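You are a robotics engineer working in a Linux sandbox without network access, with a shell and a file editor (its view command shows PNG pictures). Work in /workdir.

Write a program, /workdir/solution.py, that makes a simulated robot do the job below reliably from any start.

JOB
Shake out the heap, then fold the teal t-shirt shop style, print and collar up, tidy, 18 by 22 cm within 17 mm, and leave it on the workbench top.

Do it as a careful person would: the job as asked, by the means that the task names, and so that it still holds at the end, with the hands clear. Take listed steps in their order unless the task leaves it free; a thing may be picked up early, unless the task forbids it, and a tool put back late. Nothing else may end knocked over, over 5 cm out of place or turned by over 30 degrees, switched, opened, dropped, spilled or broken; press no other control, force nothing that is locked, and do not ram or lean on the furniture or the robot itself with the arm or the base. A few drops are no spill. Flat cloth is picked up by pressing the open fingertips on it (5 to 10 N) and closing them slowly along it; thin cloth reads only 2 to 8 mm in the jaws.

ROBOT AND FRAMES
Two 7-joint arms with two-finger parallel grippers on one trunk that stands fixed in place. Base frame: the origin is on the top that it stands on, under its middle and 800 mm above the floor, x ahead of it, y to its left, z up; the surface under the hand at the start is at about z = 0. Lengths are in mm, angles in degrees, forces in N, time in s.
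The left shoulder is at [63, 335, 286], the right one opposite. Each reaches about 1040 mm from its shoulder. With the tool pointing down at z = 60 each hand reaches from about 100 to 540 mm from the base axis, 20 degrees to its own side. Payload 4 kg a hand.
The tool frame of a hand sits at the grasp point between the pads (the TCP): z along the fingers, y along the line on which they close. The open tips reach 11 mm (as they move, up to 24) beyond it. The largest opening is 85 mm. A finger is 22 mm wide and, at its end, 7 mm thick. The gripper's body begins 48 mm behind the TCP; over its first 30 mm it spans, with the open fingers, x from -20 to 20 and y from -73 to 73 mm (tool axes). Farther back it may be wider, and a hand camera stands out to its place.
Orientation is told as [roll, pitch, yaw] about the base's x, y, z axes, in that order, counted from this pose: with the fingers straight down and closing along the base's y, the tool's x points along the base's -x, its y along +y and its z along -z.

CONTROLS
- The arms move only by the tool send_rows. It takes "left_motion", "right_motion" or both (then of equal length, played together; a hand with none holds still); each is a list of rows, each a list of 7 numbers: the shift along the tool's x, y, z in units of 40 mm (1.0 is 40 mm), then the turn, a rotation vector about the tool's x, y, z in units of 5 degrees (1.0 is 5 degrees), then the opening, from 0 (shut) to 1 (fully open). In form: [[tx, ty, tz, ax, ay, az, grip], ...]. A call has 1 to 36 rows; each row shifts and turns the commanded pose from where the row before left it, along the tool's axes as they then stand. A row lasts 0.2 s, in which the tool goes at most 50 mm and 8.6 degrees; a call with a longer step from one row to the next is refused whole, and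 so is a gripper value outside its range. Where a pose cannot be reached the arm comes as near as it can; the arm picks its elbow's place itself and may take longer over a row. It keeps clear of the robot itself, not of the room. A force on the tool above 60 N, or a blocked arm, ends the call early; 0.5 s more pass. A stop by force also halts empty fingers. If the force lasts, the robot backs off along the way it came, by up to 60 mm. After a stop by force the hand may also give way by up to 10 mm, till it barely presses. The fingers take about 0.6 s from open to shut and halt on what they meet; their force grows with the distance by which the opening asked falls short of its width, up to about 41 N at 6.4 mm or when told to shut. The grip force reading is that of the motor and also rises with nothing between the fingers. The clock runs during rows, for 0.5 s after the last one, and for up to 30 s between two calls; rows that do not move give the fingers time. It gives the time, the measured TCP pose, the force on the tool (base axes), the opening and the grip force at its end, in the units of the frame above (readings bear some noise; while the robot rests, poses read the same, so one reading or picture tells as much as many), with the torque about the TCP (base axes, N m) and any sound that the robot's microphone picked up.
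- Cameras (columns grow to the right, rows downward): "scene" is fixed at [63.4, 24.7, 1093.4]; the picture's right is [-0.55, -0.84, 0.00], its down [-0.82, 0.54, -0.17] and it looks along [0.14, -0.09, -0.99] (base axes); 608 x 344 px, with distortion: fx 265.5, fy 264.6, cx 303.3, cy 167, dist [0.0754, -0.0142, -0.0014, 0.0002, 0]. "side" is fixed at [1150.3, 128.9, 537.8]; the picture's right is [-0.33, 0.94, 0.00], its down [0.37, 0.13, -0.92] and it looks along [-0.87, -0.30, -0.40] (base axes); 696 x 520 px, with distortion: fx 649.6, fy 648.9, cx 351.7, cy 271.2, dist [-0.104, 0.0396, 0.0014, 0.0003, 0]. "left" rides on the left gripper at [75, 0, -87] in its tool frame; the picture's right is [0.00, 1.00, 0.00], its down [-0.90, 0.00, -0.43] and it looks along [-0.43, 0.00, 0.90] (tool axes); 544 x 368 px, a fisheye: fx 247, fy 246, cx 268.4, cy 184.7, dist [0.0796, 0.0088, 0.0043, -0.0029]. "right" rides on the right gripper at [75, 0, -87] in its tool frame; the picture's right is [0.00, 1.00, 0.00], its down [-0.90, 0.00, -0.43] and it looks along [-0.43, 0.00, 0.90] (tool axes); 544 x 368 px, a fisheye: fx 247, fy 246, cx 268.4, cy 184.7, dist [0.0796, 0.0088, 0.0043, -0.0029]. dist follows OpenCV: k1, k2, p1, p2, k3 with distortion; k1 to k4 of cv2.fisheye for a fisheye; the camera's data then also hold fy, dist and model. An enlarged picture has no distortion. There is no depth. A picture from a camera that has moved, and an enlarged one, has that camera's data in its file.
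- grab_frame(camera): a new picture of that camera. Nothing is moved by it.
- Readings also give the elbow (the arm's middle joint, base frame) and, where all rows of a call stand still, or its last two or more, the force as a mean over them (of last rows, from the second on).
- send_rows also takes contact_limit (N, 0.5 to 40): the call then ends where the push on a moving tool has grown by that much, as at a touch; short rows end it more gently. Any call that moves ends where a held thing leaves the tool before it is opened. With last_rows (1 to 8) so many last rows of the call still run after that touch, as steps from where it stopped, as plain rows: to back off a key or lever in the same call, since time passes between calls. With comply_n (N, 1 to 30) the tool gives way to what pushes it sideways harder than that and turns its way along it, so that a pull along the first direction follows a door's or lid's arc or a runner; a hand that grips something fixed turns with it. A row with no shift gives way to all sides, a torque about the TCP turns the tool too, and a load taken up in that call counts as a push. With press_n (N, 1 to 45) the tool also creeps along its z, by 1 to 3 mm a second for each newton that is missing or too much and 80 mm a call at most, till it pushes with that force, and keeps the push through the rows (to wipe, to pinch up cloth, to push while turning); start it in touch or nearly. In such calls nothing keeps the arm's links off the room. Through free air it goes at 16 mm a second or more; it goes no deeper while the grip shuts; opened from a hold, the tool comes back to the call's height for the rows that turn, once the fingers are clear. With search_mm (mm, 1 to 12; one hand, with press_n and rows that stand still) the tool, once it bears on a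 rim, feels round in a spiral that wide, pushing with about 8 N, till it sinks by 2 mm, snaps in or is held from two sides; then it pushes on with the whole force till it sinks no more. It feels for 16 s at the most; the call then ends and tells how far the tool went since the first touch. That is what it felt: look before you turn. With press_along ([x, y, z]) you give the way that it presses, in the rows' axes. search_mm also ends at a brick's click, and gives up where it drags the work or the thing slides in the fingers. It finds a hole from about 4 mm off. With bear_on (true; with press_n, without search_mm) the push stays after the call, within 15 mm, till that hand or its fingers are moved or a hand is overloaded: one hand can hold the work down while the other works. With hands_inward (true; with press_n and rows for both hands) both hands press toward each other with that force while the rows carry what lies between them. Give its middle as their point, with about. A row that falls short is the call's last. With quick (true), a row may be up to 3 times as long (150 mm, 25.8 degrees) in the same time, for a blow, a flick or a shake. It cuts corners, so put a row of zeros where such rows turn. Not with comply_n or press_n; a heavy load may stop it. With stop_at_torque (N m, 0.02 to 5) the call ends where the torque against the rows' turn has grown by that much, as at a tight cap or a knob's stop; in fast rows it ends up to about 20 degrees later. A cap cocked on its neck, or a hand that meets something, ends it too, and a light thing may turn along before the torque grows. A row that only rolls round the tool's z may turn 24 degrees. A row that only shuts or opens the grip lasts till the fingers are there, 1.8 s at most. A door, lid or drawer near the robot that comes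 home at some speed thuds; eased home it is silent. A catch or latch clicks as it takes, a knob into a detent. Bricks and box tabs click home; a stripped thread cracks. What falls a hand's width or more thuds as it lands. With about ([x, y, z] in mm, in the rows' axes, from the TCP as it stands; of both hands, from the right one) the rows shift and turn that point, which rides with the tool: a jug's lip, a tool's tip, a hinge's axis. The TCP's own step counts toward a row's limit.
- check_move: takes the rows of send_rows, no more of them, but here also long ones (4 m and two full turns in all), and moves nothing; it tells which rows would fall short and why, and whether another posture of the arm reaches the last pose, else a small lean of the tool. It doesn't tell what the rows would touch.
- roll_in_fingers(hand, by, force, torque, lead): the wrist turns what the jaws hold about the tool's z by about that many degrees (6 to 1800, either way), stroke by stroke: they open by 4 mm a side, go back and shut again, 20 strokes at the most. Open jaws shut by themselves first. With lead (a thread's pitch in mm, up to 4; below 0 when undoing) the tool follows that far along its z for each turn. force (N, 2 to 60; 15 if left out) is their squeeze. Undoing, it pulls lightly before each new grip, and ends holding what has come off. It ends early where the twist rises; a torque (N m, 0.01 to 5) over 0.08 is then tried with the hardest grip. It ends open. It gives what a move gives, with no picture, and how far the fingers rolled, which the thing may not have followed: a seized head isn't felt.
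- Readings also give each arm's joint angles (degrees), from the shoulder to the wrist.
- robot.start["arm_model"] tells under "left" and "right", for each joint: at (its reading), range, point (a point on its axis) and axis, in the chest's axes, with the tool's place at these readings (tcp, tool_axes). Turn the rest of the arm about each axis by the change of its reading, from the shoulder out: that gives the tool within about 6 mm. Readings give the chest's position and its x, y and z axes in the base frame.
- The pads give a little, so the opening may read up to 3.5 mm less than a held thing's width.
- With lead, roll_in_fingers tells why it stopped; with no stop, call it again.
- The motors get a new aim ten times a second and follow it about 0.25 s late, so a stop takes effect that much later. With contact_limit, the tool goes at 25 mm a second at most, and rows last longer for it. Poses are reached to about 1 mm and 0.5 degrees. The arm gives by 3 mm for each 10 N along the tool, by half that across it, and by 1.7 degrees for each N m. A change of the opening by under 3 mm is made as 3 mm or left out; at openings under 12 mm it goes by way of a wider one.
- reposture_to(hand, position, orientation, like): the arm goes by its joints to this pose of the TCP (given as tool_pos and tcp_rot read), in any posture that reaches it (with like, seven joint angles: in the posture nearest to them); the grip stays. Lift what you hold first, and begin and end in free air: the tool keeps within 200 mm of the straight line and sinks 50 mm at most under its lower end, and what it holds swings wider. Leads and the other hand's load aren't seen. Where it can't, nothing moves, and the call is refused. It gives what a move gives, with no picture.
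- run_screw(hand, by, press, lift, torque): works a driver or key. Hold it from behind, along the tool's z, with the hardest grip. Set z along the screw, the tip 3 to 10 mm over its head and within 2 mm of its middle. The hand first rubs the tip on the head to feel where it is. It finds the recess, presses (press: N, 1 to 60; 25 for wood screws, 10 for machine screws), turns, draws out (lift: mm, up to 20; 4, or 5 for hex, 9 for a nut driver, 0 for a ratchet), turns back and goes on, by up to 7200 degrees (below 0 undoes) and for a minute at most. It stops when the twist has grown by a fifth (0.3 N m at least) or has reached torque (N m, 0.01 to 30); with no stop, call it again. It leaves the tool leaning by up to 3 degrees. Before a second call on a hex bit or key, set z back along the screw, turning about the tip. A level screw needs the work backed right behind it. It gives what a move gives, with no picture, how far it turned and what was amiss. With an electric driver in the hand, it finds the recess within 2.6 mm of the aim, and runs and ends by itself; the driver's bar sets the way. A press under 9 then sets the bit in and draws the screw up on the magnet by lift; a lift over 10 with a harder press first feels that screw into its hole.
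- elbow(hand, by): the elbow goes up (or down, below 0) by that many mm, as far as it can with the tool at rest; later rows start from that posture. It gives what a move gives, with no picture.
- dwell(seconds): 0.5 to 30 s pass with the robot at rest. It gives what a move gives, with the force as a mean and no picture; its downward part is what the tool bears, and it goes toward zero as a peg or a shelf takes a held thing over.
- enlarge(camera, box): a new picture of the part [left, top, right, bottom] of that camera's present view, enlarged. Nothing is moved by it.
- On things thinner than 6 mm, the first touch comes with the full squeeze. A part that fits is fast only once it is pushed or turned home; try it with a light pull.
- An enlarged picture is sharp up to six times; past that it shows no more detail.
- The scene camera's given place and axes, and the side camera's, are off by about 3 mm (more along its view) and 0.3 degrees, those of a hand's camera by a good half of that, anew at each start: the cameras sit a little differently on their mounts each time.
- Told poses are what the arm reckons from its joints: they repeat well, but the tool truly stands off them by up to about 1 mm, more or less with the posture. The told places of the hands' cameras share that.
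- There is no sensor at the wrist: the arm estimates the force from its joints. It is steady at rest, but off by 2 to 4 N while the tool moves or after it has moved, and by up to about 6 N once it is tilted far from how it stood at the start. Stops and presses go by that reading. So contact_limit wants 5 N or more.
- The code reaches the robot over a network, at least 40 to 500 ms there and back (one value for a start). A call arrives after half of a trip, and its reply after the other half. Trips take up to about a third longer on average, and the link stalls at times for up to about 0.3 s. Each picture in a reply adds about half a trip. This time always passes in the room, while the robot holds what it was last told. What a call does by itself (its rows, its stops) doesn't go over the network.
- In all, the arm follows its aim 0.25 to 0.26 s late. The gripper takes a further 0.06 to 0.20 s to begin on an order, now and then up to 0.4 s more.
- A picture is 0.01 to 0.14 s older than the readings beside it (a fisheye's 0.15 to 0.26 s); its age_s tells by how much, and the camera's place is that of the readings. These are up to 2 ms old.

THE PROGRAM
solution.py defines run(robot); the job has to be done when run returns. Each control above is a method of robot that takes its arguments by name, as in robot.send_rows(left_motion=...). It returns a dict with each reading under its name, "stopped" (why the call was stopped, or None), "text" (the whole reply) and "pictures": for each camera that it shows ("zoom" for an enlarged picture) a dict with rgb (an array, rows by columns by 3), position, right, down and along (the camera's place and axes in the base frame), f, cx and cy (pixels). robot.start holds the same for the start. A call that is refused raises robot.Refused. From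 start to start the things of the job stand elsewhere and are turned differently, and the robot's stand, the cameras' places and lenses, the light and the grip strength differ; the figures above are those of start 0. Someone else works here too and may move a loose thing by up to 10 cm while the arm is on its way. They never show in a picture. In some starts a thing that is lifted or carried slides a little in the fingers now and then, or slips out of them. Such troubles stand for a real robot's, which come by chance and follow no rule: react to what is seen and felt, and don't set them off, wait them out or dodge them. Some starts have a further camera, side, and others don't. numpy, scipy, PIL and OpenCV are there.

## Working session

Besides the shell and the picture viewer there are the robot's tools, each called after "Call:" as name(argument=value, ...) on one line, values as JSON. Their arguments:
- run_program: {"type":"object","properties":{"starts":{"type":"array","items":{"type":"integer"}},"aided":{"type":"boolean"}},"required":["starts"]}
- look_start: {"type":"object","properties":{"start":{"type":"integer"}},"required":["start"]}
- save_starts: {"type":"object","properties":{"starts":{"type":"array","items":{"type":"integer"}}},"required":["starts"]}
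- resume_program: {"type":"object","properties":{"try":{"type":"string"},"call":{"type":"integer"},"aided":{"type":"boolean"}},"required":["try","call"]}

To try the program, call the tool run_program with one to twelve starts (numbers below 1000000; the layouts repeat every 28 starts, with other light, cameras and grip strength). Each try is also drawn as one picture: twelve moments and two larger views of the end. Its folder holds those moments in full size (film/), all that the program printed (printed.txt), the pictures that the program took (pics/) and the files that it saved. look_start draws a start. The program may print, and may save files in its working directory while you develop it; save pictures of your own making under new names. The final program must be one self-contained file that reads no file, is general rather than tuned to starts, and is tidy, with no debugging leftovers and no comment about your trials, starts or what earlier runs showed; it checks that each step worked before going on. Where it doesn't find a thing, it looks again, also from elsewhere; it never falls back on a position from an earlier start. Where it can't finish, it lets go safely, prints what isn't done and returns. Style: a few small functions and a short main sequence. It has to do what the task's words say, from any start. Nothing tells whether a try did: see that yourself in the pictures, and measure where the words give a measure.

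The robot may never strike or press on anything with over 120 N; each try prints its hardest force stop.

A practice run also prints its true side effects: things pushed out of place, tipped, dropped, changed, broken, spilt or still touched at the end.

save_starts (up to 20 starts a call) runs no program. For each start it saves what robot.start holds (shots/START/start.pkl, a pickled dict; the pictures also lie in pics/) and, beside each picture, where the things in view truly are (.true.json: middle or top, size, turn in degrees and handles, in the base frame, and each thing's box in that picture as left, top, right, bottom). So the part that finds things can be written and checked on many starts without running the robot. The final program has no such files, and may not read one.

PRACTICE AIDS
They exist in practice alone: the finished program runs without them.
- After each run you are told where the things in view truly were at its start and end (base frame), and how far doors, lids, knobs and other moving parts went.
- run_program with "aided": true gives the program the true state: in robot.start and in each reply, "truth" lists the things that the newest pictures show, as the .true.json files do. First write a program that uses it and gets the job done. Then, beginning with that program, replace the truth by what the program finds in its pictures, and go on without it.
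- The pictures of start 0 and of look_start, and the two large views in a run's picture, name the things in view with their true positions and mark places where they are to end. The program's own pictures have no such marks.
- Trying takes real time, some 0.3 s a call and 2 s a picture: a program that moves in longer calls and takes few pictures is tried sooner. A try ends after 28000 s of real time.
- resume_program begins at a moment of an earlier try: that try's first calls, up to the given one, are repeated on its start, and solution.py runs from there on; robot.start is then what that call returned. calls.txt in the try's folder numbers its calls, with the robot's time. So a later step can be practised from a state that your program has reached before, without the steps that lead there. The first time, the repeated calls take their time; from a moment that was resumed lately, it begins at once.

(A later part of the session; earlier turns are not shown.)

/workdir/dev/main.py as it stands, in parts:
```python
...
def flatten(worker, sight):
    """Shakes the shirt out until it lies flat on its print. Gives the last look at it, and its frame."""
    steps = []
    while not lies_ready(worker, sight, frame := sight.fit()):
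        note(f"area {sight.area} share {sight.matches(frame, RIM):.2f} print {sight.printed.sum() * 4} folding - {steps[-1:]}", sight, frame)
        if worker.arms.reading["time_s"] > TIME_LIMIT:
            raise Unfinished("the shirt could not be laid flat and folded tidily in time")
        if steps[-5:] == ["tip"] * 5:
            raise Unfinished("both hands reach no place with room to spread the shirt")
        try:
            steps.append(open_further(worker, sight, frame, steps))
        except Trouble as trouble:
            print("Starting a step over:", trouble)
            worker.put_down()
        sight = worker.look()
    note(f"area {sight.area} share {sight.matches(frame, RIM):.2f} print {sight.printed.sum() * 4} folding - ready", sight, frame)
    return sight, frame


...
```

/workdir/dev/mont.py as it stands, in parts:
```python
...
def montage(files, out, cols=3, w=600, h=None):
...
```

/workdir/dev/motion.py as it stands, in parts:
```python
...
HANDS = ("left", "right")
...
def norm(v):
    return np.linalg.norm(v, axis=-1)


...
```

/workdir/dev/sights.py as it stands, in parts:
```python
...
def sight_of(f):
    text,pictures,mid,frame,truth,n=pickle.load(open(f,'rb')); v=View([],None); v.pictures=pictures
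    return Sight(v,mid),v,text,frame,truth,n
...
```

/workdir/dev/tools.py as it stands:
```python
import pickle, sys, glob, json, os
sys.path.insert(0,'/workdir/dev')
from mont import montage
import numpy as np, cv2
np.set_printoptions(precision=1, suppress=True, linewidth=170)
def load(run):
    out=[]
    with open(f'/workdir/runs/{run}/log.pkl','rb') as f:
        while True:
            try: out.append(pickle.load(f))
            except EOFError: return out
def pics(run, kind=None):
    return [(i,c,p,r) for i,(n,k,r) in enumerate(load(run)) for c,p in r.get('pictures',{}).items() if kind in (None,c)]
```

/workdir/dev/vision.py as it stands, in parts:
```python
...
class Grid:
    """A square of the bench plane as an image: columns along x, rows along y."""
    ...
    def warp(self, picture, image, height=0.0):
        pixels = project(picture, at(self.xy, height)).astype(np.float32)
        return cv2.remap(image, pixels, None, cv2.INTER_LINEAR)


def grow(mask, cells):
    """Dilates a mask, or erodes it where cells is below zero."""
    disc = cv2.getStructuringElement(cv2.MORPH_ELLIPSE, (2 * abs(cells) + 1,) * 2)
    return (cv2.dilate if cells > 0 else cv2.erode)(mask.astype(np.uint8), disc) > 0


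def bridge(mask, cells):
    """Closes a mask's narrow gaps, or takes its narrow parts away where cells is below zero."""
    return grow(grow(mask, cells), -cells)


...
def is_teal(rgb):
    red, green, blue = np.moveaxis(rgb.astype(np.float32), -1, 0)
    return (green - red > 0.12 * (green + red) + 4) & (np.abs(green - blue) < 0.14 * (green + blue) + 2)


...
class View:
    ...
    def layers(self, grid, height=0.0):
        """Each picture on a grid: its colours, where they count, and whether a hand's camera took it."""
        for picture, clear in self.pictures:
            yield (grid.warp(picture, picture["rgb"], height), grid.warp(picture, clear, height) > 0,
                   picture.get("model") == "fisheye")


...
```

```bash
cd /workdir && python3 dev/t50.py 016 017 2>&1 | cut -c1-170; cat dev/mock.py | head -120
```

```text
016 101 [182. 436.] -> [185. 218.] f0.90 s 1 | w 4.1/4.8 g  3/ 8 Fz 4/10 -> 2.4/4.3 g 28/ 8 Fz 2/-1 sep 146 calls 4
016  56 [183. 437.] -> [182. 220.] f0.92 s 2 | w 2.4/4.9 g 22/ 3 Fz 5/7 -> 2.4/2.8 g 22/22 Fz 1/0 sep 146 calls 3
016  56 [179. 432.] -> [180. 223.] f0.92 s 7 | w 3.8/5.9 g 22/ 4 Fz 5/8 -> 3.5/2.8 g 22/21 Fz 2/1 sep 148 calls 3
016  58 [172. 437.] -> [183. 209.] f0.90 s 3 | w 4.8/5.6 g  5/ 6 Fz 5/7 -> 2.4/2.4 g 28/27 Fz 2/1 sep 143 calls 3
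016  62 [180. 428.] -> [184. 202.] f0.87 s 2 | w 2.7/1.5 g 41/41 Fz 0/8 -> 2.4/1.2 g 41/41 Fz -0/3 sep 141 calls 4
016  64 [190. 424.] -> [182. 224.] f0.92 s 1 | w 7.1/7.1 g  5/ 3 Fz 4/10 -> 3.6/3.6 g 22/21 Fz 2/2 sep 136 calls 3
016  65 [184. 425.] -> [188. 227.] f0.88 s 5 | w 4.1/3.5 g  7/33 Fz 5/9 -> 4.1/3.5 g  6/33 Fz 2/2 sep 144 calls 3
016  67 [170. 431.] -> [184. 225.] f0.92 s 3 | w 2.3/4.3 g 27/27 Fz 5/8 -> 2.0/4.1 g 27/27 Fz -0/5 sep 134 calls 3
016  67 [179. 432.] -> [178. 225.] f0.93 s 3 | w 4.1/6.4 g  5/ 8 Fz 4/10 -> 3.5/4.3 g  5/27 Fz -1/4 sep 153 calls 3
016  77 [182. 428.] -> [184. 205.] f0.91 s11 | w 3.2/2.8 g 43/39 Fz 3/7 -> 3.2/2.8 g 43/39 Fz 0/2 sep 150 calls 4
016  81 [175. 420.] -> [185. 211.] f0.88 s 7 | w 3.2/6.0 g 32/ 6 Fz 6/7 -> 3.2/3.6 g 31/34 Fz 1/-1 sep 137 calls 4
016  82 [176. 435.] -> [180. 211.] f0.93 s 1 | w 6.0/6.4 g  3/ 5 Fz 3/8 -> 3.2/3.2 g 25/25 Fz -0/2 sep 143 calls 4
016  82 [182. 423.] -> [187. 237.] f0.84 s22 | w 6.4/6.4 g  9/ 5 Fz 4/8 -> 4.8/3.2 g 25/25 Fz 0/3 sep 127 calls 4
016  82 [183. 419.] -> [188. 232.] f0.84 s20 | w 4.4/7.2 g  2/ 7 Fz 2/8 -> 2.3/6.0 g 25/ 4 Fz -0/0 sep 129 calls 3
017 114 [175. 433.] -> [174. 218.] f0.94 s 1 | w 2.8/6.0 g 22/ 3 Fz 5/7 -> 2.8/2.8 g 22/24 Fz 0/2 sep 155 calls 4
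017 115 [186. 437.] -> [194. 218.] f0.92 s 1 | w 5.2/5.6 g  6/ 6 Fz 4/8 -> 2.3/3.2 g 34/34 Fz -2/3 sep 149 calls 4
017 115 [178. 439.] -> [195. 220.] f0.83 s21 | w 2.0/3.6 g 34/33 Fz 6/7 -> 1.6/3.2 g 34/34 Fz 0/3 sep 144 calls 4
017 116 [183. 432.] -> [189. 225.] f0.88 s 7 | w 7.6/7.2 g  3/ 5 Fz 5/8 -> 3.1/6.0 g 19/ 3 Fz -1/1 sep 144 calls 5
017 117 [172. 440.] -> [174. 219.] f0.93 s 4 | w 6.8/3.2 g  2/23 Fz 6/5 -> 2.8/3.2 g 23/23 Fz 1/-0 sep 151 calls 4
017 118 [182. 435.] -> [182. 218.] f0.87 s 5 | w 3.6/4.4 g  4/10 Fz 2/9 -> 2.0/4.0 g 44/ 8 Fz 0/2 sep 133 calls 3
017 120 [182. 436.] -> [177. 225.] f0.92 s 2 | w 5.5/3.5 g  4/38 Fz 2/9 -> 3.5/3.2 g 38/38 Fz 1/-1 sep 138 calls 3
017 121 [193. 434.] -> [204. 214.] f0.88 s 5 | w 5.3/5.3 g  8/ 8 Fz 2/7 -> 4.7/2.5 g  7/36 Fz 1/1 sep 144 calls 3
017 121 [176. 429.] -> [208. 234.] f0.77 s16 | w 5.9/4.7 g  8/ 8 Fz 6/5 -> 3.7/4.3 g 36/ 6 Fz 1/-1 sep 145 calls 4
017 126 [184. 432.] -> [182. 213.] f0.93 s12 | w 2.0/6.8 g 24/ 6 Fz 3/7 -> 1.6/3.6 g 24/23 Fz 1/2 sep 150 calls 4
017 126 [173. 429.] -> [177. 210.] f0.91 s 4 | w 4.8/6.0 g  3/ 4 Fz 5/8 -> 0.0/3.2 g 20/23 Fz -1/1 sep 146 calls 5
017 128 [182. 434.] -> [183. 229.] f0.92 s 5 | w 2.0/6.0 g 28/ 4 Fz 3/4 -> 2.0/3.6 g 28/31 Fz -1/-1 sep 154 calls 4
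017 129 [184. 427.] -> [193. 216.] f0.90 s 2 | w 2.0/6.0 g 29/ 4 Fz 2/9 -> 2.0/3.2 g 29/29 Fz -1/1 sep 136 calls 4
017 133 [179. 427.] -> [182. 219.] f0.91 s11 | w 5.5/5.5 g  6/ 4 Fz 6/8 -> 5.3/5.3 g  5/ 3 Fz 3/0 sep 138 calls 3
017 137 [182. 423.] -> [179. 207.] f0.90 s 3 | w 3.6/2.1 g 20/20 Fz 4/7 -> 3.1/2.1 g 20/20 Fz 2/2 sep 142 calls 3
from tools import *
import time
src=open('solution.py').read(); exec(src)
def bench_frame(s):
    T=[t for f in glob.glob(f'/workdir/shots/{s}/pics/*.true.json') for t in json.load(open(f))['things']]
    b=[t for t in T if t['name']=='workbench top'][0]; sh=[t for t in T if 'shirt' in t['name']][0]
    o=np.array(b['top'][:2]); U=toward(b['yaw'])
    if (np.array(sh['centre'][:2])-o)@U>0: U=-U
    return o,U,across(U),sh
class Mock:
    class Refused(Exception): pass
    def __init__(s,n):
        s.start=pickle.load(open(f'/workdir/shots/{n}/start.pkl','rb')); s.o,s.U,s.V,sh=bench_frame(n)
        s.a=Arms(s); s.st={h:list(s.a.tool(h)) for h in HANDS}; s.w={h:85. for h in HANDS}; s.t=0; s.j7={h:s.start[h+'_joint angles'][6] for h in HANDS}
        s.cloth=np.array(sh['centre'][:2])+np.array([r*toward(a) for a,r in zip(range(0,360,40),(90,95,100,90,125,90,100,95,110))]); s.print=None
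        s.tex=np.full((500,1000,3),70,np.uint8); R=lambda u0,v0,u1,v1,c:cv2.rectangle(s.tex,s.px(u0,v0),s.px(u1,v1),c,-1)
        R(-980,-362,980,220,(200,190,170))
        R(-1000,222,1000,480,(150,150,150))
        for v in range(222,480,24): R(-1000,v,1000,v+10,(40,40,40))
        for b in ((-745,-65,-660,10),(-770,90,-685,160),(-980,-90,-800,220),(45,90,160,230),(525,15,980,170),(550,-90,980,-35)): R(*b,(60,60,120))
        for p,r in ((s.a.shoulder['left'],50),(s.a.shoulder['right'],50),(np.zeros(2),55)): cv2.circle(s.tex,s.q(p),int(r/2),(120,120,130),-1)
        s.trace=[]; s.worst=0; s.start['truth']=[sh]
    def px(s,u,v): return (int(u/2+500),int(250-v/2))
    def q(s,p): d=np.asarray(p)[:2]-s.o; return s.px(d@s.U,d@s.V)
    def read(s,stopped=None):
        r={'time_s':round(s.t,1),'stopped':stopped,'text':''}
        for h,(p,A) in s.st.items():
            tip=p+TIP*A[:,2]; lean=unit(A[:2,2])*between(A[:,2],-UP); L,st=arm_links(s.a.shoulder[h],tip,lean); e=L[2]
            up=Rotation.from_rotvec([-lean[1],lean[0],0],degrees=True).as_matrix()@A
            j=s.a.wrist_sign[h]*(s.a.bearing(h,p)+180-heading(-up[:,0])); s.j7[h]+=wrap(j-s.j7[h])
            if st>15 or abs(s.j7[h])>172: s.say.add(f'{h[0]} strain {st:.0f} j7 {s.j7[h]:.0f} z {tip[2]:.0f}')
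            r.update({h+'_tool_pos':p.round(1).tolist(),h+'_tcp_rot':Rotation.from_matrix(A@DOWN).as_euler('xyz',degrees=True).tolist(),h+'_gripper_width':max(s.w[h],3),h+'_grip_force':0,h+'_force':[0,0,0],h+'_elbow':e.tolist(),h+'_joint angles':[0]*6+[s.j7[h]]})
        return r
    say=set()
    def clash(s):
        L=[]; C=[]
        for h,(p,A) in s.st.items():
            tip=p+TIP*A[:,2]; l,st=arm_links(s.a.shoulder[h],tip,unit(A[:2,2])*between(A[:,2],-UP)); L.append(l); C.append(np.array([p+A@[0,0,-87],p+A@[80,0,-87]])); s.low['strain']=max(s.low.get('strain',0),st); lean=unit(A[:2,2])*between(A[:,2],-UP); lo,hi=s.a.yaw_range(h,l,lean); yaw=heading(-(Rotation.from_rotvec([-lean[1],lean[0],0],degrees=True).as_matrix()@A)[:,0]); s.low['j7']=max(s.low.get('j7',0),abs(wrap(yaw-(lo+hi)/2))+150-(hi-lo)/2)
        for k,v in (('arm',apart(*L)),('mast',min(apart(l,MAST) for l in L)),('cam',min(apart(C[0],L[1]),apart(C[1],L[0]),apart(*C))),('post',min(apart(c,q) for c in C for q in (MAST,*[np.array([at(x,0),x]) for x in s.a.shoulder.values()])))): s.low[k]=min(s.low.get(k,999),v)
    low={}
    def send_rows(s,contact_limit=None,quick=False,press_n=None,**k):
        n=len(next(iter(k.values()))); assert n<=36; s.t+=0.7
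        for i in range(n):
            s.t+=0.2
            for key,rows in k.items():
                h=key.split('_')[0]; r=np.array(rows[i]); p,A=s.st[h]; f=3 if quick else 1
                assert norm(r[:3])*40<=50*f and norm(r[3:6])*5<=8.6*f and 0<=r[6]<=1,(r,i,n)
                s.st[h]=[p+A@r[:3]*40,A@Rotation.from_rotvec(r[3:6]*5,degrees=True).as_matrix()]; s.w[h]=r[6]*85
                tip=s.st[h][0]+TIP*s.st[h][1][:,2]
                if s.w[h]<5 or press_n: s.trace.append((h,tip))
                if key==list(k)[-1]: s.clash()
                if contact_limit and (tip[2]<0 or (tip[2]>100 and i>3)): return s.read('touch')
        return s.read()
    def reposture_to(s,hand,position,orientation,like):
        s.st[hand]=[np.array(position),Rotation.from_euler('xyz',orientation,degrees=True).as_matrix()@DOWN]; s.j7[hand]=like[6]; s.t+=2; return s.read()
    def elbow(s,**k): return s.read()
    def picture(s): 
        t=s.tex.copy(); cv2.fillPoly(t,[np.array([s.q(p) for p in s.cloth])],(30,100,100))
        if s.print is not None: cv2.circle(t,s.q(s.print),30,(220,220,200),-1)
        return t
    def enlarge(s,**k): return {}
    def grab_frame(s,camera):
        p=dict(s.start['pictures'][camera]); H,W=p['rgb'].shape[:2]
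        if camera in HANDS:
            t,A=s.st[camera]; p.update(position=t+A@[75,0,-87],right=A@[0,1,0],down=A@unit([-.9,0,-.43]),along=A@unit([-.43,0,.9]))
        v,u=np.mgrid[:H,:W]; x,y=(u-p['cx'])/p['f'],(v-p['cy'])/p['f']; r=np.hypot(x,y)+1e-9
        if camera in HANDS:
            th=np.linspace(0,1.5,200); k=np.tan(np.interp(r,th*np.polyval([*p['dist'][::-1],1],th**2),th))/r; x,y=x*k,y*k
        else: p['dist']=[0]*5
        d=x[...,None]*p['right']+y[...,None]*p['down']+p['along']; P=np.array(p['position'])+d*((4-p['position'][2])/np.minimum(d[...,2],-1e-3))[...,None]
        D=P[...,:2]-s.o; p['rgb']=cv2.remap(s.picture(),(D@s.U/2+500).astype('f4'),(250-D@s.V/2).astype('f4'),cv2.INTER_LINEAR,borderValue=(70,70,70))
        return {'pictures':{camera:p}}
ims=[]; rng=np.random.default_rng(int(os.environ.get('SEED',0))); os.makedirs(f'/tmp/mock/{os.getpid()}',exist_ok=True); os.chdir(f'/tmp/mock/{os.getpid()}')
def shot(M,text):
    im=M.picture()[...,::-1].copy()
    for h,p in M.trace: cv2.circle(im,M.q(p),2+int(p[2]/80),(0,0,255) if h=='left' else (255,0,0),1)
    M.trace=[]; im=im[110:460,120:820].copy(); cv2.putText(im,text,(5,35),0,1.2,(0,255,255),3); ims.append(im)
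    print(' ',text,sorted(M.say)[:2],{k:round(float(v)) for k,v in M.low.items()}); M.say.clear(); M.low.clear()
for n in map(int,sys.argv[1:]):
    exec(src); M=Mock(n); last={}
    def hook(cls,name,after,before=None):
        f=getattr(cls,name)
        def g(*a,**k):
            if before: before(*a[1:],**k)
            r=f(*a,**k); after(r,*a[1:],**k); return r
        setattr(cls,name,g)
    hook(Planner,'strip',lambda r,*a:last.update(strip=r[1]))
    def tip(r,*a): M.print=None; M.cloth=place(last['strip'],[(0,12),(-25,-20),(-70,-250),(-70,-380),(0,-445),(70,-380),(70,-250),(25,-20)]); shot(M,f'{n} tip')
    hook(Worker,'shake_out',tip)
    def laid(r,spots,paths,frame,stretch=False,**k):
        grips=paths[:,-1,:2]; was=M.print is not None; M.print=None
        if stretch:
            P=np.clip(RIM,-999,[999,-100])+(0,120); M.cloth=place(frame,P)
            if int(os.environ.get('UP',0)): M.print=place(frame,np.array([[0.,-78]]))[0]
        else:
            e=rng.uniform(-4,4); frame=np.append(place(frame,[(-7.5*e+rng.uniform(-6,6),rng.uniform(-6,8))])[0],frame[2]+e)
            M.cloth=place(frame,OUTLINE); last['lo'],last['hi']=np.array([-999.,-999]),np.array([999.,999]); last['frame']=frame
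        shot(M,'lay')
    hook(Worker,'lay',laid)
    def folded(r,paths):
        if paths[0][1:,2].max()<20:
            d=paths[0][-1,:2]-paths[0][0,:2]; d-=SLACK*unit(d); last['frame'][:2]+=d; M.cloth=M.cloth+d; return shot(M,'drag')
        last['frame'][:2]+=paths[0][1,:2]-paths[0][0,:2]
        s,e=within(last['frame'],paths[0][[1,-1],:2])
        if abs(s[0]-e[0])>50: last['hi' if s[0]>0 else 'lo'][0]=(s[0]+e[0]-np.sign(s[0])*9)/2; M.cloth=place(last['frame'],np.clip(RIM,last['lo'],last['hi'])); shot(M,'side')
        else:
            shot(M,'top'); M.cloth=place(last['frame'],np.clip(RIM,last['lo'],[last['hi'][0],-200])); M.print=place(last['frame'],[(0,-280)])[0]
    hook(Worker,'fold',folded)
    t0=time.time(); k=len(ims); run(M); print(f'\n{n}: sim {M.t:.0f} cpu {time.time()-t0:.0f}')
    if os.environ.get('V'): print(''.join(l[:170].rstrip()+'\n' for l in open('log.txt') if l.startswith(('NOTE','PLAN')) and 'body' not in l and (os.environ['V']=='2' or ' grip ' not in l)))
    ims=ims[:k+10]; ims+=[np.zeros_like(ims[0])]*(-len(ims)%5)
montage(ims,'/workdir/v/'+os.environ.get('OUT','a')+'.png',5,340)
```

```bash
cd /workdir && cat > dev/t52.py <<'E'
# two-hand pinches: heights and forces through the three calls
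from sights import *
A=[]
for run in sys.argv[1:]:
  for d in sorted(glob.glob(f'runs/{run}_start*')):
    L=[]; f=open(d+'/log.pkl','rb')
    try:
        while 1:
            n,k,r=pickle.load(f); r.pop('pictures',None); L.append((n,k,r))
    except EOFError: pass
    for i in range(2,len(L)-2):
        a,b,c=L[i:i+3]
        if a[1].get('contact_limit')==6 and b[1].get('contact_limit')==6 and 'left_motion' in c[1] and 'right_motion' in c[1]:
            p=L[i-1][2]
            row=[]
            for h in HANDS:
                z=[x[h+'_tool_pos'][2] for x in (a[2],b[2],c[2])]; F=[x[h+'_force'][2] for x in (p,a[2],b[2],c[2])]
                row+=[*F, z[1]-z[0] if h=='left' else 0, z[2]-z[1], c[2][h+'_gripper_width']]
            A.append(row)
A=np.array(A); np.set_printoptions(precision=1,suppress=True,linewidth=200)
print(len(A)); print('F before, after L, after R, closed, dz(L->R), dz close, width')
for q in (10,50,90): print(q,np.percentile(A,q,axis=0))
print(L[i][2].get('text','')[:0])
for x in L:
    if x[1].get('contact_limit')==6: print(x[2]['text'][:900]); break
E
python3 dev/t52.py 016 017
```

```text
195
F before, after L, after R, closed, dz(L->R), dz close, width
10 [-1.   0.9 -0.4  2.5  0.3  1.2  2.4 -1.  -0.9  1.   3.9  0.   1.6  2.7]
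50 [0.4 2.5 1.3 4.6 0.4 1.7 3.2 0.6 0.5 2.6 5.9 0.  1.9 4.1]
90 [1.7 3.8 2.6 6.3 0.5 1.9 5.8 2.5 2.4 4.5 9.1 0.  2.2 6.4]

time_s: 69.4
left_tool_pos: [77.3, 702.4, 25.3]
left_tcp_rot: [0.0, -0.1, -19.4]
left_force: [-0.2, -1.0, 3.1]
left_torque: [-0.05, 0.03, 0.13]
left_gripper_width: 44.3
left_grip_force: 0.3
left_joint angles: [-86.2, 36.4, 1.9, 120.6, -3.1, 23.0, -70.1]
left_elbow: [71.0, 580.1, 624.0]
right_tool_pos: [347.7, -164.0, 353.5]
right_tcp_rot: [-0.2, -4.8, -149.8]
right_force: [-0.8, -0.6, 0.7]
right_torque: [0.08, -0.17, -0.06]
right_gripper_width: 85.3
right_grip_force: 0.0
right_joint angles: [26.9, 6.4, -3.1, 91.3, 0.2, 87.1, 0.1]
right_elbow: [104.0, -313.9, 704.1]
left joints allow a turn about the tool's z of: [320.0, -170.0]
chest position: [0.1, 0.1, 285.8]
chest axes: [[1.0, 0.0, 0.0], [0.0, 1.0, 0.0001], [0.0, -0.0001, 1.0]]
stopped in row 7 (left hand): the force on the tool changed by as much as was asked; the commanded pose now lies on the row's line, as far along as the tool go
```

```bash
cd /workdir && grep 'NOTE' runs/017_start121/log.txt | grep -v ' grip \| body ' | sed 's/NOTE //; s/ folding -//; s/  */ /g; s/\. / /g; s/\.\]/]/g' | cut -c1-140 | uniq
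```

```text
#12 t=33.3 area 27048 share 0.19 print 16 []
#12 t=33.3 sleeve hand 2879 1214 best place [ 264 -218 -165] 1115
#29 t=112.2 area 52568 share 0.32 print 156 ['tip']
#29 t=112.2 chosen [ 80 432 128] costs [759, 860]
#47 t=170.5 area 91000 share 0.60 print 6432 ['ends']
#47 t=170.5 chosen [ 80 432 128] costs [765, 847]
#65 t=243.9 area 92584 share 0.58 print 8 ['cuffs']
#65 t=243.9 option 1 reach 23 lay 124 folding 1111 goal [ 264 -218 -165]
#65 t=243.9 option -1 reach 1202 lay 476 folding 2612 goal [ 344 168 -165]
#65 t=243.9 chosen [ 264 -218 -165] costs [1259]
#86 t=313.7 fold cost 657 own 17 via [[[-123, -384], [-123, -384], [-50, -384]], [[-152, -102], [-152, -102], [-35, -102]]]
#86 t=313.7 area 131744 share 0.76 print 0 ready
#86 t=313.7 fold cost 657 own 17 via [[[-123, -384], [-123, -384], [-50, -384]], [[-152, -102], [-152, -102], [-35, -102]]]
#102 t=359.4 rect [290 435] made 1 bounds [[-88.0, -421.0], [202.0, 14.0]] fill 0.81 print 0 frame [ 270 -214 195] tidy True
#102 t=359.4 fold cost 543 own 16 via [[[-56, -378], [-66, -378], [-136, -378]], [[-56, -80], [-66, -80], [-136, -80]]]
#116 t=395.1 rect [334 435] made 1 bounds [[-87.0, -421.0], [246.0, 13.0]] fill 0.72 print 0 frame [ 344 -194 197] tidy True
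#116 t=395.1 fold cost 259 own 111 via [[[127, -401], [127, -401], [66, -401]], [[220, -109], [220, -109], [-17, -109]]]
#131 t=437.8 rect [193 434] made 2 bounds [[-97.0, -421.0], [97.0, 13.0]] fill 0.91 print 0 frame [ 334 -197 197] tidy True
#131 t=437.8 fold cost 73 own 73 via [[[-68, -29], [-68, -29], [-68, -418]], [[66, -38], [66, -38], [66, -409]]]
#146 t=495.3 rect [204 214] made 3 bounds [[-102.0, -201.0], [102.0, 13.0]] fill 0.88 print 8144 frame [256 39 194] tidy False
#146 t=495.3 area 38252 share 0.23 print 8144 []
#146 t=495.3 sleeve hand 2729 1206 best place [ 264 -218 -165] 1107
#167 t=568.2 area 26520 share 0.21 print 432 ['tip']
#167 t=568.2 sleeve hand 2729 1207 best place [ 264 -218 -165] 1108
#182 t=627.0 area 35200 share 0.26 print 0 ['tip']
#182 t=627.0 sleeve hand 2728 1208 best place [ 264 -218 -165] 1109
#197 t=685.9 area 49168 share 0.28 print 0 ['tip']
#197 t=685.9 chosen [ 80 432 128] costs [766, 831]
#216 t=750.5 area 94804 share 0.57 print 0 ['ends']
#216 t=750.5 chosen [344 600 -60] costs [2250, 2237]
#236 t=810.0 area 115596 share 0.57 print 0 ['cuffs']
#236 t=810.0 option 1 reach 933 lay 480 folding 1114 goal [ 264 -218 -165]
#236 t=810.0 option -1 reach 43 lay 189 folding 2540 goal [ 344 168 -165]
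#236 t=810.0 chosen [ 344 168 -165] costs [2772]
#257 t=870.6 fold cost 971 own 137 via [[[127, -401], [222, -401], [126, -401]], [[173, -112], [268, -112], [94, -112]]]
#257 t=870.6 area 129512 share 0.73 print 4 ready
#257 t=870.6 fold cost 971 own 137 via [[[127, -401], [222, -401], [126, -401]], [[173, -112], [268, -112], [94, -112]]]
#276 t=933.4 rect [297 430] made 1 bounds [[-203.0, -421.0], [94.0, 9.0]] fill 0.81 print 0 frame [281 165 197] tidy True
#276 t=933.4 fold cost 428 own 52 via [[[-125, -382], [-125, -382], [-42, -382]], [[-165, -108], [-165, -108], [-21, -108]]]
#290 t=975.0 rect [176 429] made 2 bounds [[-88.0, -416.0], [88.0, 13.0]] fill 0.92 print 0 frame [275 173 196] tidy True
#290 t=975.0 fold cost 353 own 343 via [[[-76, -24], [-76, -24], [-76, -423]], [[63, -37], [63, -37], [63, -410]]]
#307 t=1024.7 rect [208 234] made 3 bounds [[-104.0, -221.0], [104.0, 13.0]] fill 0.77 print 6076 frame [217 424 200] tidy False
```

```bash
cd /workdir && ls runs/017_start117/ && cat dev/sights.py | head -40 && tail -12 runs/017_start117/log.txt | cut -c1-220
```

```text
calls.txt
film
film.png
log.pkl
log.txt
pics
printed.txt
sight01.pkl
sight02.pkl
sight03.pkl
sight04.pkl
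sight05.pkl
sight06.pkl
sight07.pkl
solution.py
from tools import *
exec(''.join(open(f'dev/{n}.py').read() for n in ('motion','vision','shirt')))
def sight_of(f):
    text,pictures,mid,frame,truth,n=pickle.load(open(f,'rb')); v=View([],None); v.pictures=pictures
    return Sight(v,mid),v,text,frame,truth,n
def draw(f,half=330,overlay=True):
    s,v,text,frame,truth,n=sight_of(f)
    g=Grid(s.middle,2*half,2*half/400); acc=np.zeros((g.count,g.count,3)); w=np.zeros((g.count,g.count,1))
    for (rgb,clear,_),(p,_) in zip(v.layers(g,4),v.pictures):
        k=clear[...,None]*(1 if p.get('model')=='fisheye' else .01); acc+=k*rgb; w+=k
    im=(acc/(w+1e-9)).astype(np.uint8)[...,::-1].copy()
    if overlay and frame is not None and not text.startswith('rect'):
        pts=along(OUTLINE,12); m=np.abs(s.depth_at(place(frame,pts)))<8
        for q,k in zip(g.cells(place(frame,pts)),m): cv2.circle(im,tuple(q.astype(int)),1,(0,255,0) if k else (0,0,255),-1)
    if truth:
        for k,q in enumerate(truth['own_corners']): cv2.circle(im,tuple(g.cells(np.array(q)).astype(int)),5 if q[2]<7 else 8,((255,0,0),(255,160,0),(255,0,255),(0,120,255))[k],2)
    im=np.ascontiguousarray(np.rot90(im[::-1]))
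    words=text.split()
    t=(f"{words[3]} f{words[7]}" if words[0]=='area' else text[5:17])+(f" o{truth.get('lies_open')} z{truth['top_z']:.0f}" if truth else '')
    cv2.putText(im,f"{f.split('start')[1].split('/')[0]} #{n} {t}",(4,22),0,0.7,(0,255,255),2)
    return im
if __name__=='__main__':
    cols=int(sys.argv[1]); ims=[]
    for run in sys.argv[2:]:
        run,_,sel=run.partition(':'); fs=sorted(glob.glob(f'runs/{run}/sight*.pkl'))
        if sel: fs=eval(f'fs[{sel}]')
        row=[draw(f) for f in fs]; ims+=row+[np.zeros_like(row[0])]*(-len(row)%cols)
    montage(ims,'v/a.png',cols,1700//cols)
#110 grab_frame t=None real=1284 camera=scene
#111 grab_frame t=None real=1285 camera=left
#112 grab_frame t=None real=1286 camera=right
#113 reposture_to t=344.8 real=1292 hand=left position=[273, 76, 354] like=[50, 7, 0, 91, 0, 87, 0]
     l p=[273.5, 74.5, 353.8] r=[0, -5, 130] F=[-0.5, 0.4, -0.4] w=85.2 g=0.1 q=[53, 6, 3, 91, 0, 87, 1]
#114 reposture_to t=352.3 real=1300 hand=right position=[626, -778, 449] like=[-34, 35, 0, 42, 0, 69, -19]
     r p=[625.7, -777.9, 449.6] r=[0, 36, 127] F=[0.4, -0.3, -2.5] w=85.2 g=0.1 q=[-30, 35, 8, 42, 6, 68, -18]
#115 send_rows t=353.2 real=1301 right_motion=1
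     r p=[625.5, -778.0, 449.6] r=[0, 36, 127] F=[0.3, -0.3, -2.6] w=85.2 g=0.1 q=[-30, 35, 8, 42, 6, 68, -18]
#116 grab_frame t=None real=1302 camera=scene
#117 grab_frame t=None real=1303 camera=right
NOTE #117 t=353.2 rect [174. 219.] made 3 bounds [[-87.0, -206.0], [87.0, 13.0]] fill 0.93 print 6540 frame [ 324. -224.   22.] tidy True
```

```bash
cd /workdir && cat > dev/t53.py <<'E'
from sights import *
s,v,text,frame,truth,n=sight_of('runs/017_start117/sight07.pkl')
print(s.middle, s.hidden)
ims=[]
for p,c in v.pictures:
    im=p['rgb'][...,::-1].copy(); im[c==0]//=3; ims.append(cv2.resize(im,(600,380))); print(p['position'])
montage(ims,'v/a.png',2,600)
E
rm -f v/a.png; python3 dev/t53.py; grep -n "reposture\|send_rows\|NOTE" -A0 runs/017_start117/log.txt | tail -22 | cut -c1-170
```

```text
[ 357.9 -309.4] 0.0
[ 382.7   -5.8 1111.6]
[ 631.  -785.7  564.2]
--
259:#102 send_rows t=319.2 real=1179 left_motion=15 right_motion=15
--
262:#103 send_rows t=323.6 real=1219 left_motion=12 right_motion=12
--
268:#105 send_rows t=328.5 real=1255 left_motion=10 right_motion=10
--
271:#106 send_rows t=331.1 real=1273 left_motion=9 right_motion=9
--
274:#107 reposture_to t=334.9 real=1277 hand=left position=[294, -224, 452] like=[69, 26, 0, 50, 0, 83, -9]
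--
276:#108 reposture_to t=338.4 real=1281 hand=right position=[294, -534, 452] like=[-60, 5, 0, 78, 0, 106, 120]
--
278:#109 send_rows t=339.9 real=1282 left_motion=1 right_motion=1
--
284:#113 reposture_to t=344.8 real=1292 hand=left position=[273, 76, 354] like=[50, 7, 0, 91, 0, 87, 0]
--
286:#114 reposture_to t=352.3 real=1300 hand=right position=[626, -778, 449] like=[-34, 35, 0, 42, 0, 69, -19]
--
288:#115 send_rows t=353.2 real=1301 right_motion=1
--
292:NOTE #117 t=353.2 rect [174. 219.] made 3 bounds [[-87.0, -206.0], [87.0, 13.0]] fill 0.93 print 6540 frame [ 324. -224.   22.] tidy True
```

View /workdir/v/a.png

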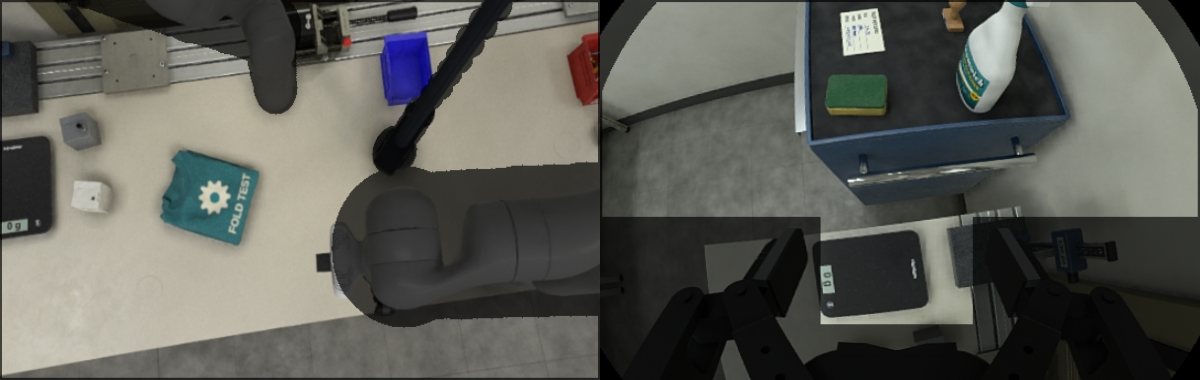

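```bash
cd /workdir && cat > dev/t54.py <<'E'
from sights import *
L=[]; f=open('runs/017_start117/log.pkl','rb')
try:
    while 1: L.append(pickle.load(f))
except EOFError: pass
P=[list(L[i][2]['pictures'].values())[0] for i in (110,111,112)]
g=Grid((200,0),2400,6); ims=[]
for p in P:
    im=p['rgb'][...,::-1].copy(); im[is_teal(p['rgb'])]=(0,0,255); ims.append(cv2.resize(im,(500,330)))
for p in P:
    w=g.warp(p,p['rgb'],20); im=w[...,::-1].copy(); im[is_teal(w)]=(0,0,255); ims.append(cv2.resize(np.rot90(im[::-1]).copy(),(500,330)))
montage(ims,'v/a.png',3,500)
# how often does a look take more than one view?
for run in ('015','016','017'):
  for d in sorted(glob.glob(f'runs/{run}_start*')):
    n=0; out=[]
    for l in open(d+'/log.txt'):
        if 'camera=scene' in l: n+=1
        if l.startswith('NOTE') and (' area ' in l or ' rect ' in l):
            if n>1: out.append((l.split()[1],n))
            n=0
    if len(out)>1: print(d,out[1:])
E
rm -f v/a.png; python3 dev/t54.py
```

```text
runs/015_start21 [('#54', 2), ('#199', 2), ('#252', 2)]
runs/016_start101 [('#91', 2), ('#112', 2)]
runs/016_start65 [('#106', 2)]
runs/017_start117 [('#117', 2)]
runs/017_start128 [('#95', 2)]
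runs/017_start129 [('#90', 2), ('#193', 2), ('#214', 2)]
```

View /workdir/v/a.png

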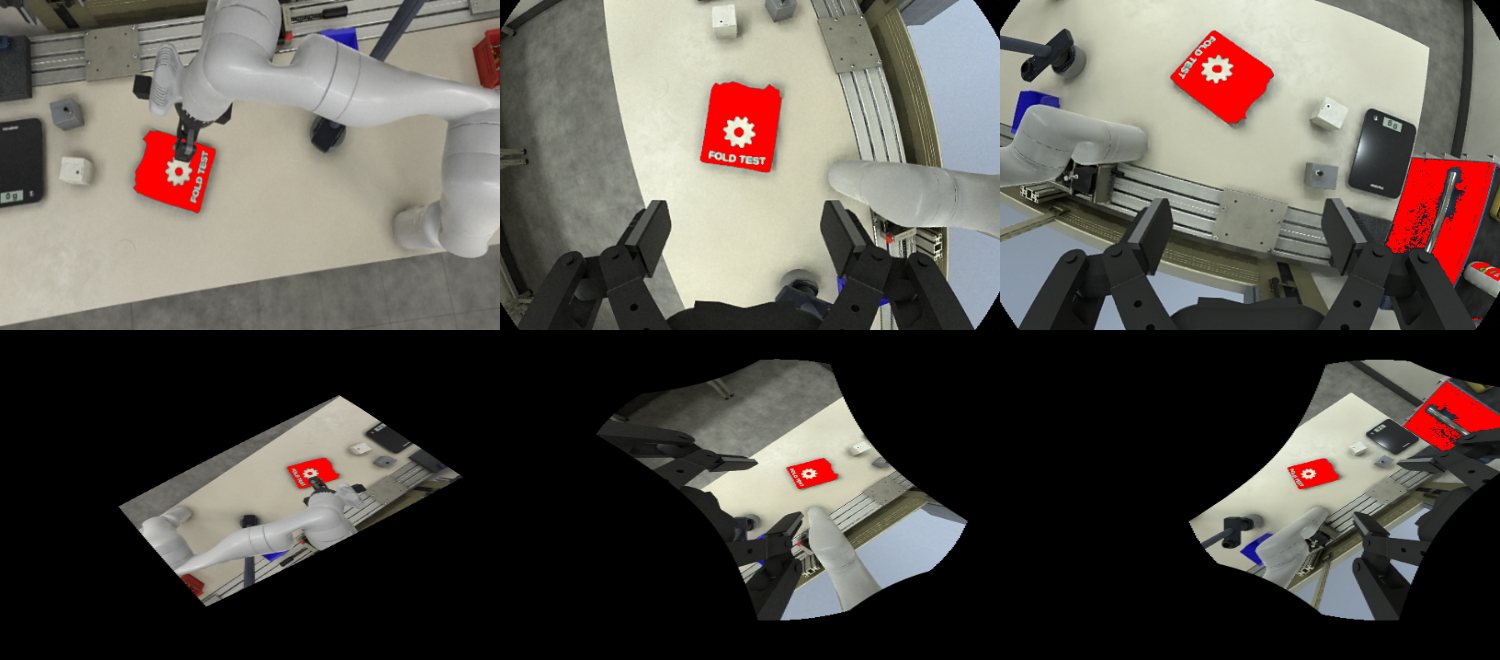

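```bash
cd /workdir && ls shots | wc -l && cat > dev/t55.py <<'E'
from sights import *
g=Grid((200,0),2400,6); S=[]; O=[]
def patches(p,mid,tag):
    w=g.warp(p,p['rgb'],20); t=bridge(is_teal(w),-2); n,lab=cv2.connectedComponents(t.astype('u1'))
    for i in range(1,n):
        m=lab==i
        if m.sum()*36<6000: continue
        r,gr,b=np.median(w[m],0); row=(m.sum()*36,(gr-r)/(gr+r),(b-gr)/(b+gr),gr)
        (S if norm(g.xy[m]-mid).min()<120 else O).append((*row,tag))
for d in sorted(glob.glob('shots/*')):
    st=pickle.load(open(d+'/start.pkl','rb'))
    T=[t for f in glob.glob(d+'/pics/*.true.json') for t in json.load(open(f))['things'] if 'shirt' in t['name']][0]
    for c in ('scene','left','right'): patches(st['pictures'][c],T['centre'][:2],d+c)
for run in ('014','015','016','017'):
  for f in sorted(glob.glob(f'runs/{run}_start*/sight*.pkl')):
    text,pictures,mid,frame,truth,n=pickle.load(open(f,'rb'))
    for p,c in pictures: patches(p,mid,f[5:])
A=np.array([s[:4] for s in S]); np.set_printoptions(precision=2,suppress=True)
print(len(A)); 
for q in (0,1,5,50,95,99,100): print(q,np.percentile(A,q,axis=0))
O.sort(reverse=True); print(len(O))
for o in O[:25]: print(np.array(o[:4]),o[4])
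E
python3 dev/t55.py
```

```text
32
1708
0 [6048.      0.23   -0.06   62.  ]
1 [10046.52     0.25    -0.05    77.  ]
5 [20030.4      0.27    -0.03    84.  ]
50 [63234.       0.31    -0.     104.  ]
95 [126468.        0.34      0.02    132.65]
99 [132400.44      0.35      0.04    142.  ]
100 [135504.        0.36      0.05    157.  ]
58
[36864.       0.18     0.12    55.  ] 015_start35/sight12.pkl
[34668.       0.19     0.13    53.  ] shots/24right
[31032.       0.2      0.13    45.  ] 017_start117/sight02.pkl
[30312.       0.19     0.11    54.  ] 015_start35/sight14.pkl
[21960.       0.32    -0.02    93.  ] 017_start121/sight17.pkl
[20916.       0.31    -0.03   105.  ] 015_start25/sight14.pkl
[18180.       0.32    -0.01   120.  ] 016_start67/sight02.pkl
[17244.       0.2     -0.07    79.  ] 016_start62/sight10.pkl
[16992.       0.21     0.14    44.  ] 015_start35/sight10.pkl
[16308.       0.31    -0.     118.  ] 016_start67/sight02.pkl
[16200.       0.35     0.01   103.5 ] 015_start35/sight08.pkl
[16128.       0.28    -0.02   129.  ] 016_start67/sight02.pkl
[15084.       0.2     -0.09    78.  ] 017_start118/sight04.pkl
[14760.       0.32    -0.04   102.  ] 015_start25/sight15.pkl
[14508.       0.2     -0.07    66.  ] 016_start64/sight07.pkl
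[14184.       0.19    -0.04    86.  ] 016_start81/sight04.pkl
[13932.       0.3     -0.01    88.  ] 017_start121/sight17.pkl
[13284.       0.22     0.12    42.  ] 015_start35/sight16.pkl
[12996.       0.22     0.13    45.  ] 015_start35/sight09.pkl
[12708.       0.21    -0.07    55.  ] 017_start133/sight05.pkl
[12672.       0.22    -0.05    62.  ] 016_start65/sight05.pkl
[12312.       0.23     0.13    40.  ] 017_start117/sight03.pkl
[12168.       0.35     0.     106.  ] 015_start35/sight03.pkl
[12132.       0.3     -0.03    95.  ] 015_start25/sight16.pkl
[11700.       0.32     0.01    94.  ] 016_start62/sight05.pkl
```

```bash
cd /workdir && cat > dev/t56.py <<'E'
from sights import *
R=[]
for run in ('016','017'):
  for f in sorted(glob.glob(f'runs/{run}_start*/sight*.pkl')):
    s,v,text,frame,truth,n=sight_of(f)
    near=np.any([c for _,c,k in v.layers(s.grid,4) if k],0); ring=grow(s.mask,4)&~s.mask
    R.append(((~near[ring]).mean(),s.hidden,f[5:],text[:30]))
R.sort(reverse=True); print(len(R))
for r in R[:14]: print(f'{r[0]:.2f} {r[1]:.2f}',*r[2:])
E
python3 dev/t56.py; python3 dev/t51.py 2>&1 | tail -22
```

```text
290
1.00 0.00 017_start117/sight07.pkl rect [174. 219.] made 3 bounds
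1.00 0.00 017_start117/sight01.pkl area 29084 share 0.18 print 0 
0.12 0.07 016_start101/sight04.pkl area 95680 share 0.58 print 0 
0.12 0.03 016_start73/sight03.pkl area 95724 share 0.53 print 16
0.10 0.10 017_start129/sight11.pkl rect [288. 433.] made 1 bounds
0.10 0.10 016_start101/sight06.pkl rect [275. 437.] made 1 bounds
0.10 0.09 016_start101/sight05.pkl area 129464 share 0.70 print 0
0.09 0.09 017_start129/sight05.pkl area 126676 share 0.69 print 0
0.09 0.01 016_start101/sight03.pkl area 89840 share 0.47 print 46
0.09 0.08 016_start65/sight06.pkl rect [288. 433.] made 1 bounds
0.09 0.07 016_start73/sight05.pkl area 73012 share 0.41 print 4 
0.09 0.08 017_start129/sight10.pkl area 124644 share 0.67 print 0
0.08 0.06 016_start81/sight05.pkl rect [290. 424.] made 1 bounds
0.08 0.08 016_start65/sight05.pkl area 132944 share 0.72 print 0
[ 1.9  3.8 11.8  4.2] 016_start65:8:-100 37.0 2.0
[2.1 4.  9.8 2.6] 017_start129:13:-100 None None
[1.9 4.1 9.6 2.7] 017_start116:11:-100 None None
[ 2.   4.1 10.8  3.4] 016_start82:7:-100 42.0 4.0
[ 2.1  4.2 10.7  2.3] 017_start120:7:-100 None None
[ 2.   4.3 10.6  3.8] 016_start101:8:-100 45.0 2.0
[ 2.4  4.4 12.8  5.2] 016_start77:8:-100 52.0 36.0
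[ 2.1  4.5 11.1  3.1] 017_start118:6:-100 None None
[ 2.3  4.7 13.6  7.8] 016_start81:7:-100 45.0 5.0
[ 2.1  4.7 10.5  4.4] 017_start126:7:-100 None None
[ 2.4  4.9 12.8  7.2] 017_start137:7:-100 None None
[ 2.3  4.9 11.4  5.2] 016_start82:9:-100 42.0 6.0
[ 2.4  5.1 12.3  5.5] 016_start82:12:-100 46.0 10.0
[ 2.2  5.1 11.8  4.9] 017_start121:8:-100 None None
[ 2.5  5.4 17.1 11.5] 014_start8:7:-100 46.0 28.0
[ 2.2  5.4 12.   5.7] 015_start42:6:-100 40.0 2.0
[ 2.5  5.9 12.4  4.9] 016_start62:14:-100 44.0 4.0
[ 3.   5.9 19.2 15.2] 017_start115:16:-100 None None
[ 3.   6.3 16.6 14. ] 014_start2:6:-100 93.0 42.0
[ 2.9  7.2 19.5 12.1] 015_start34:7:-100 39.0 2.0
[ 3.2  7.2 16.4 12.5] 015_start36:6:-100 58.0 20.0
[ 3.   7.5 17.4 14.9] 017_start126:16:-100 None None
```

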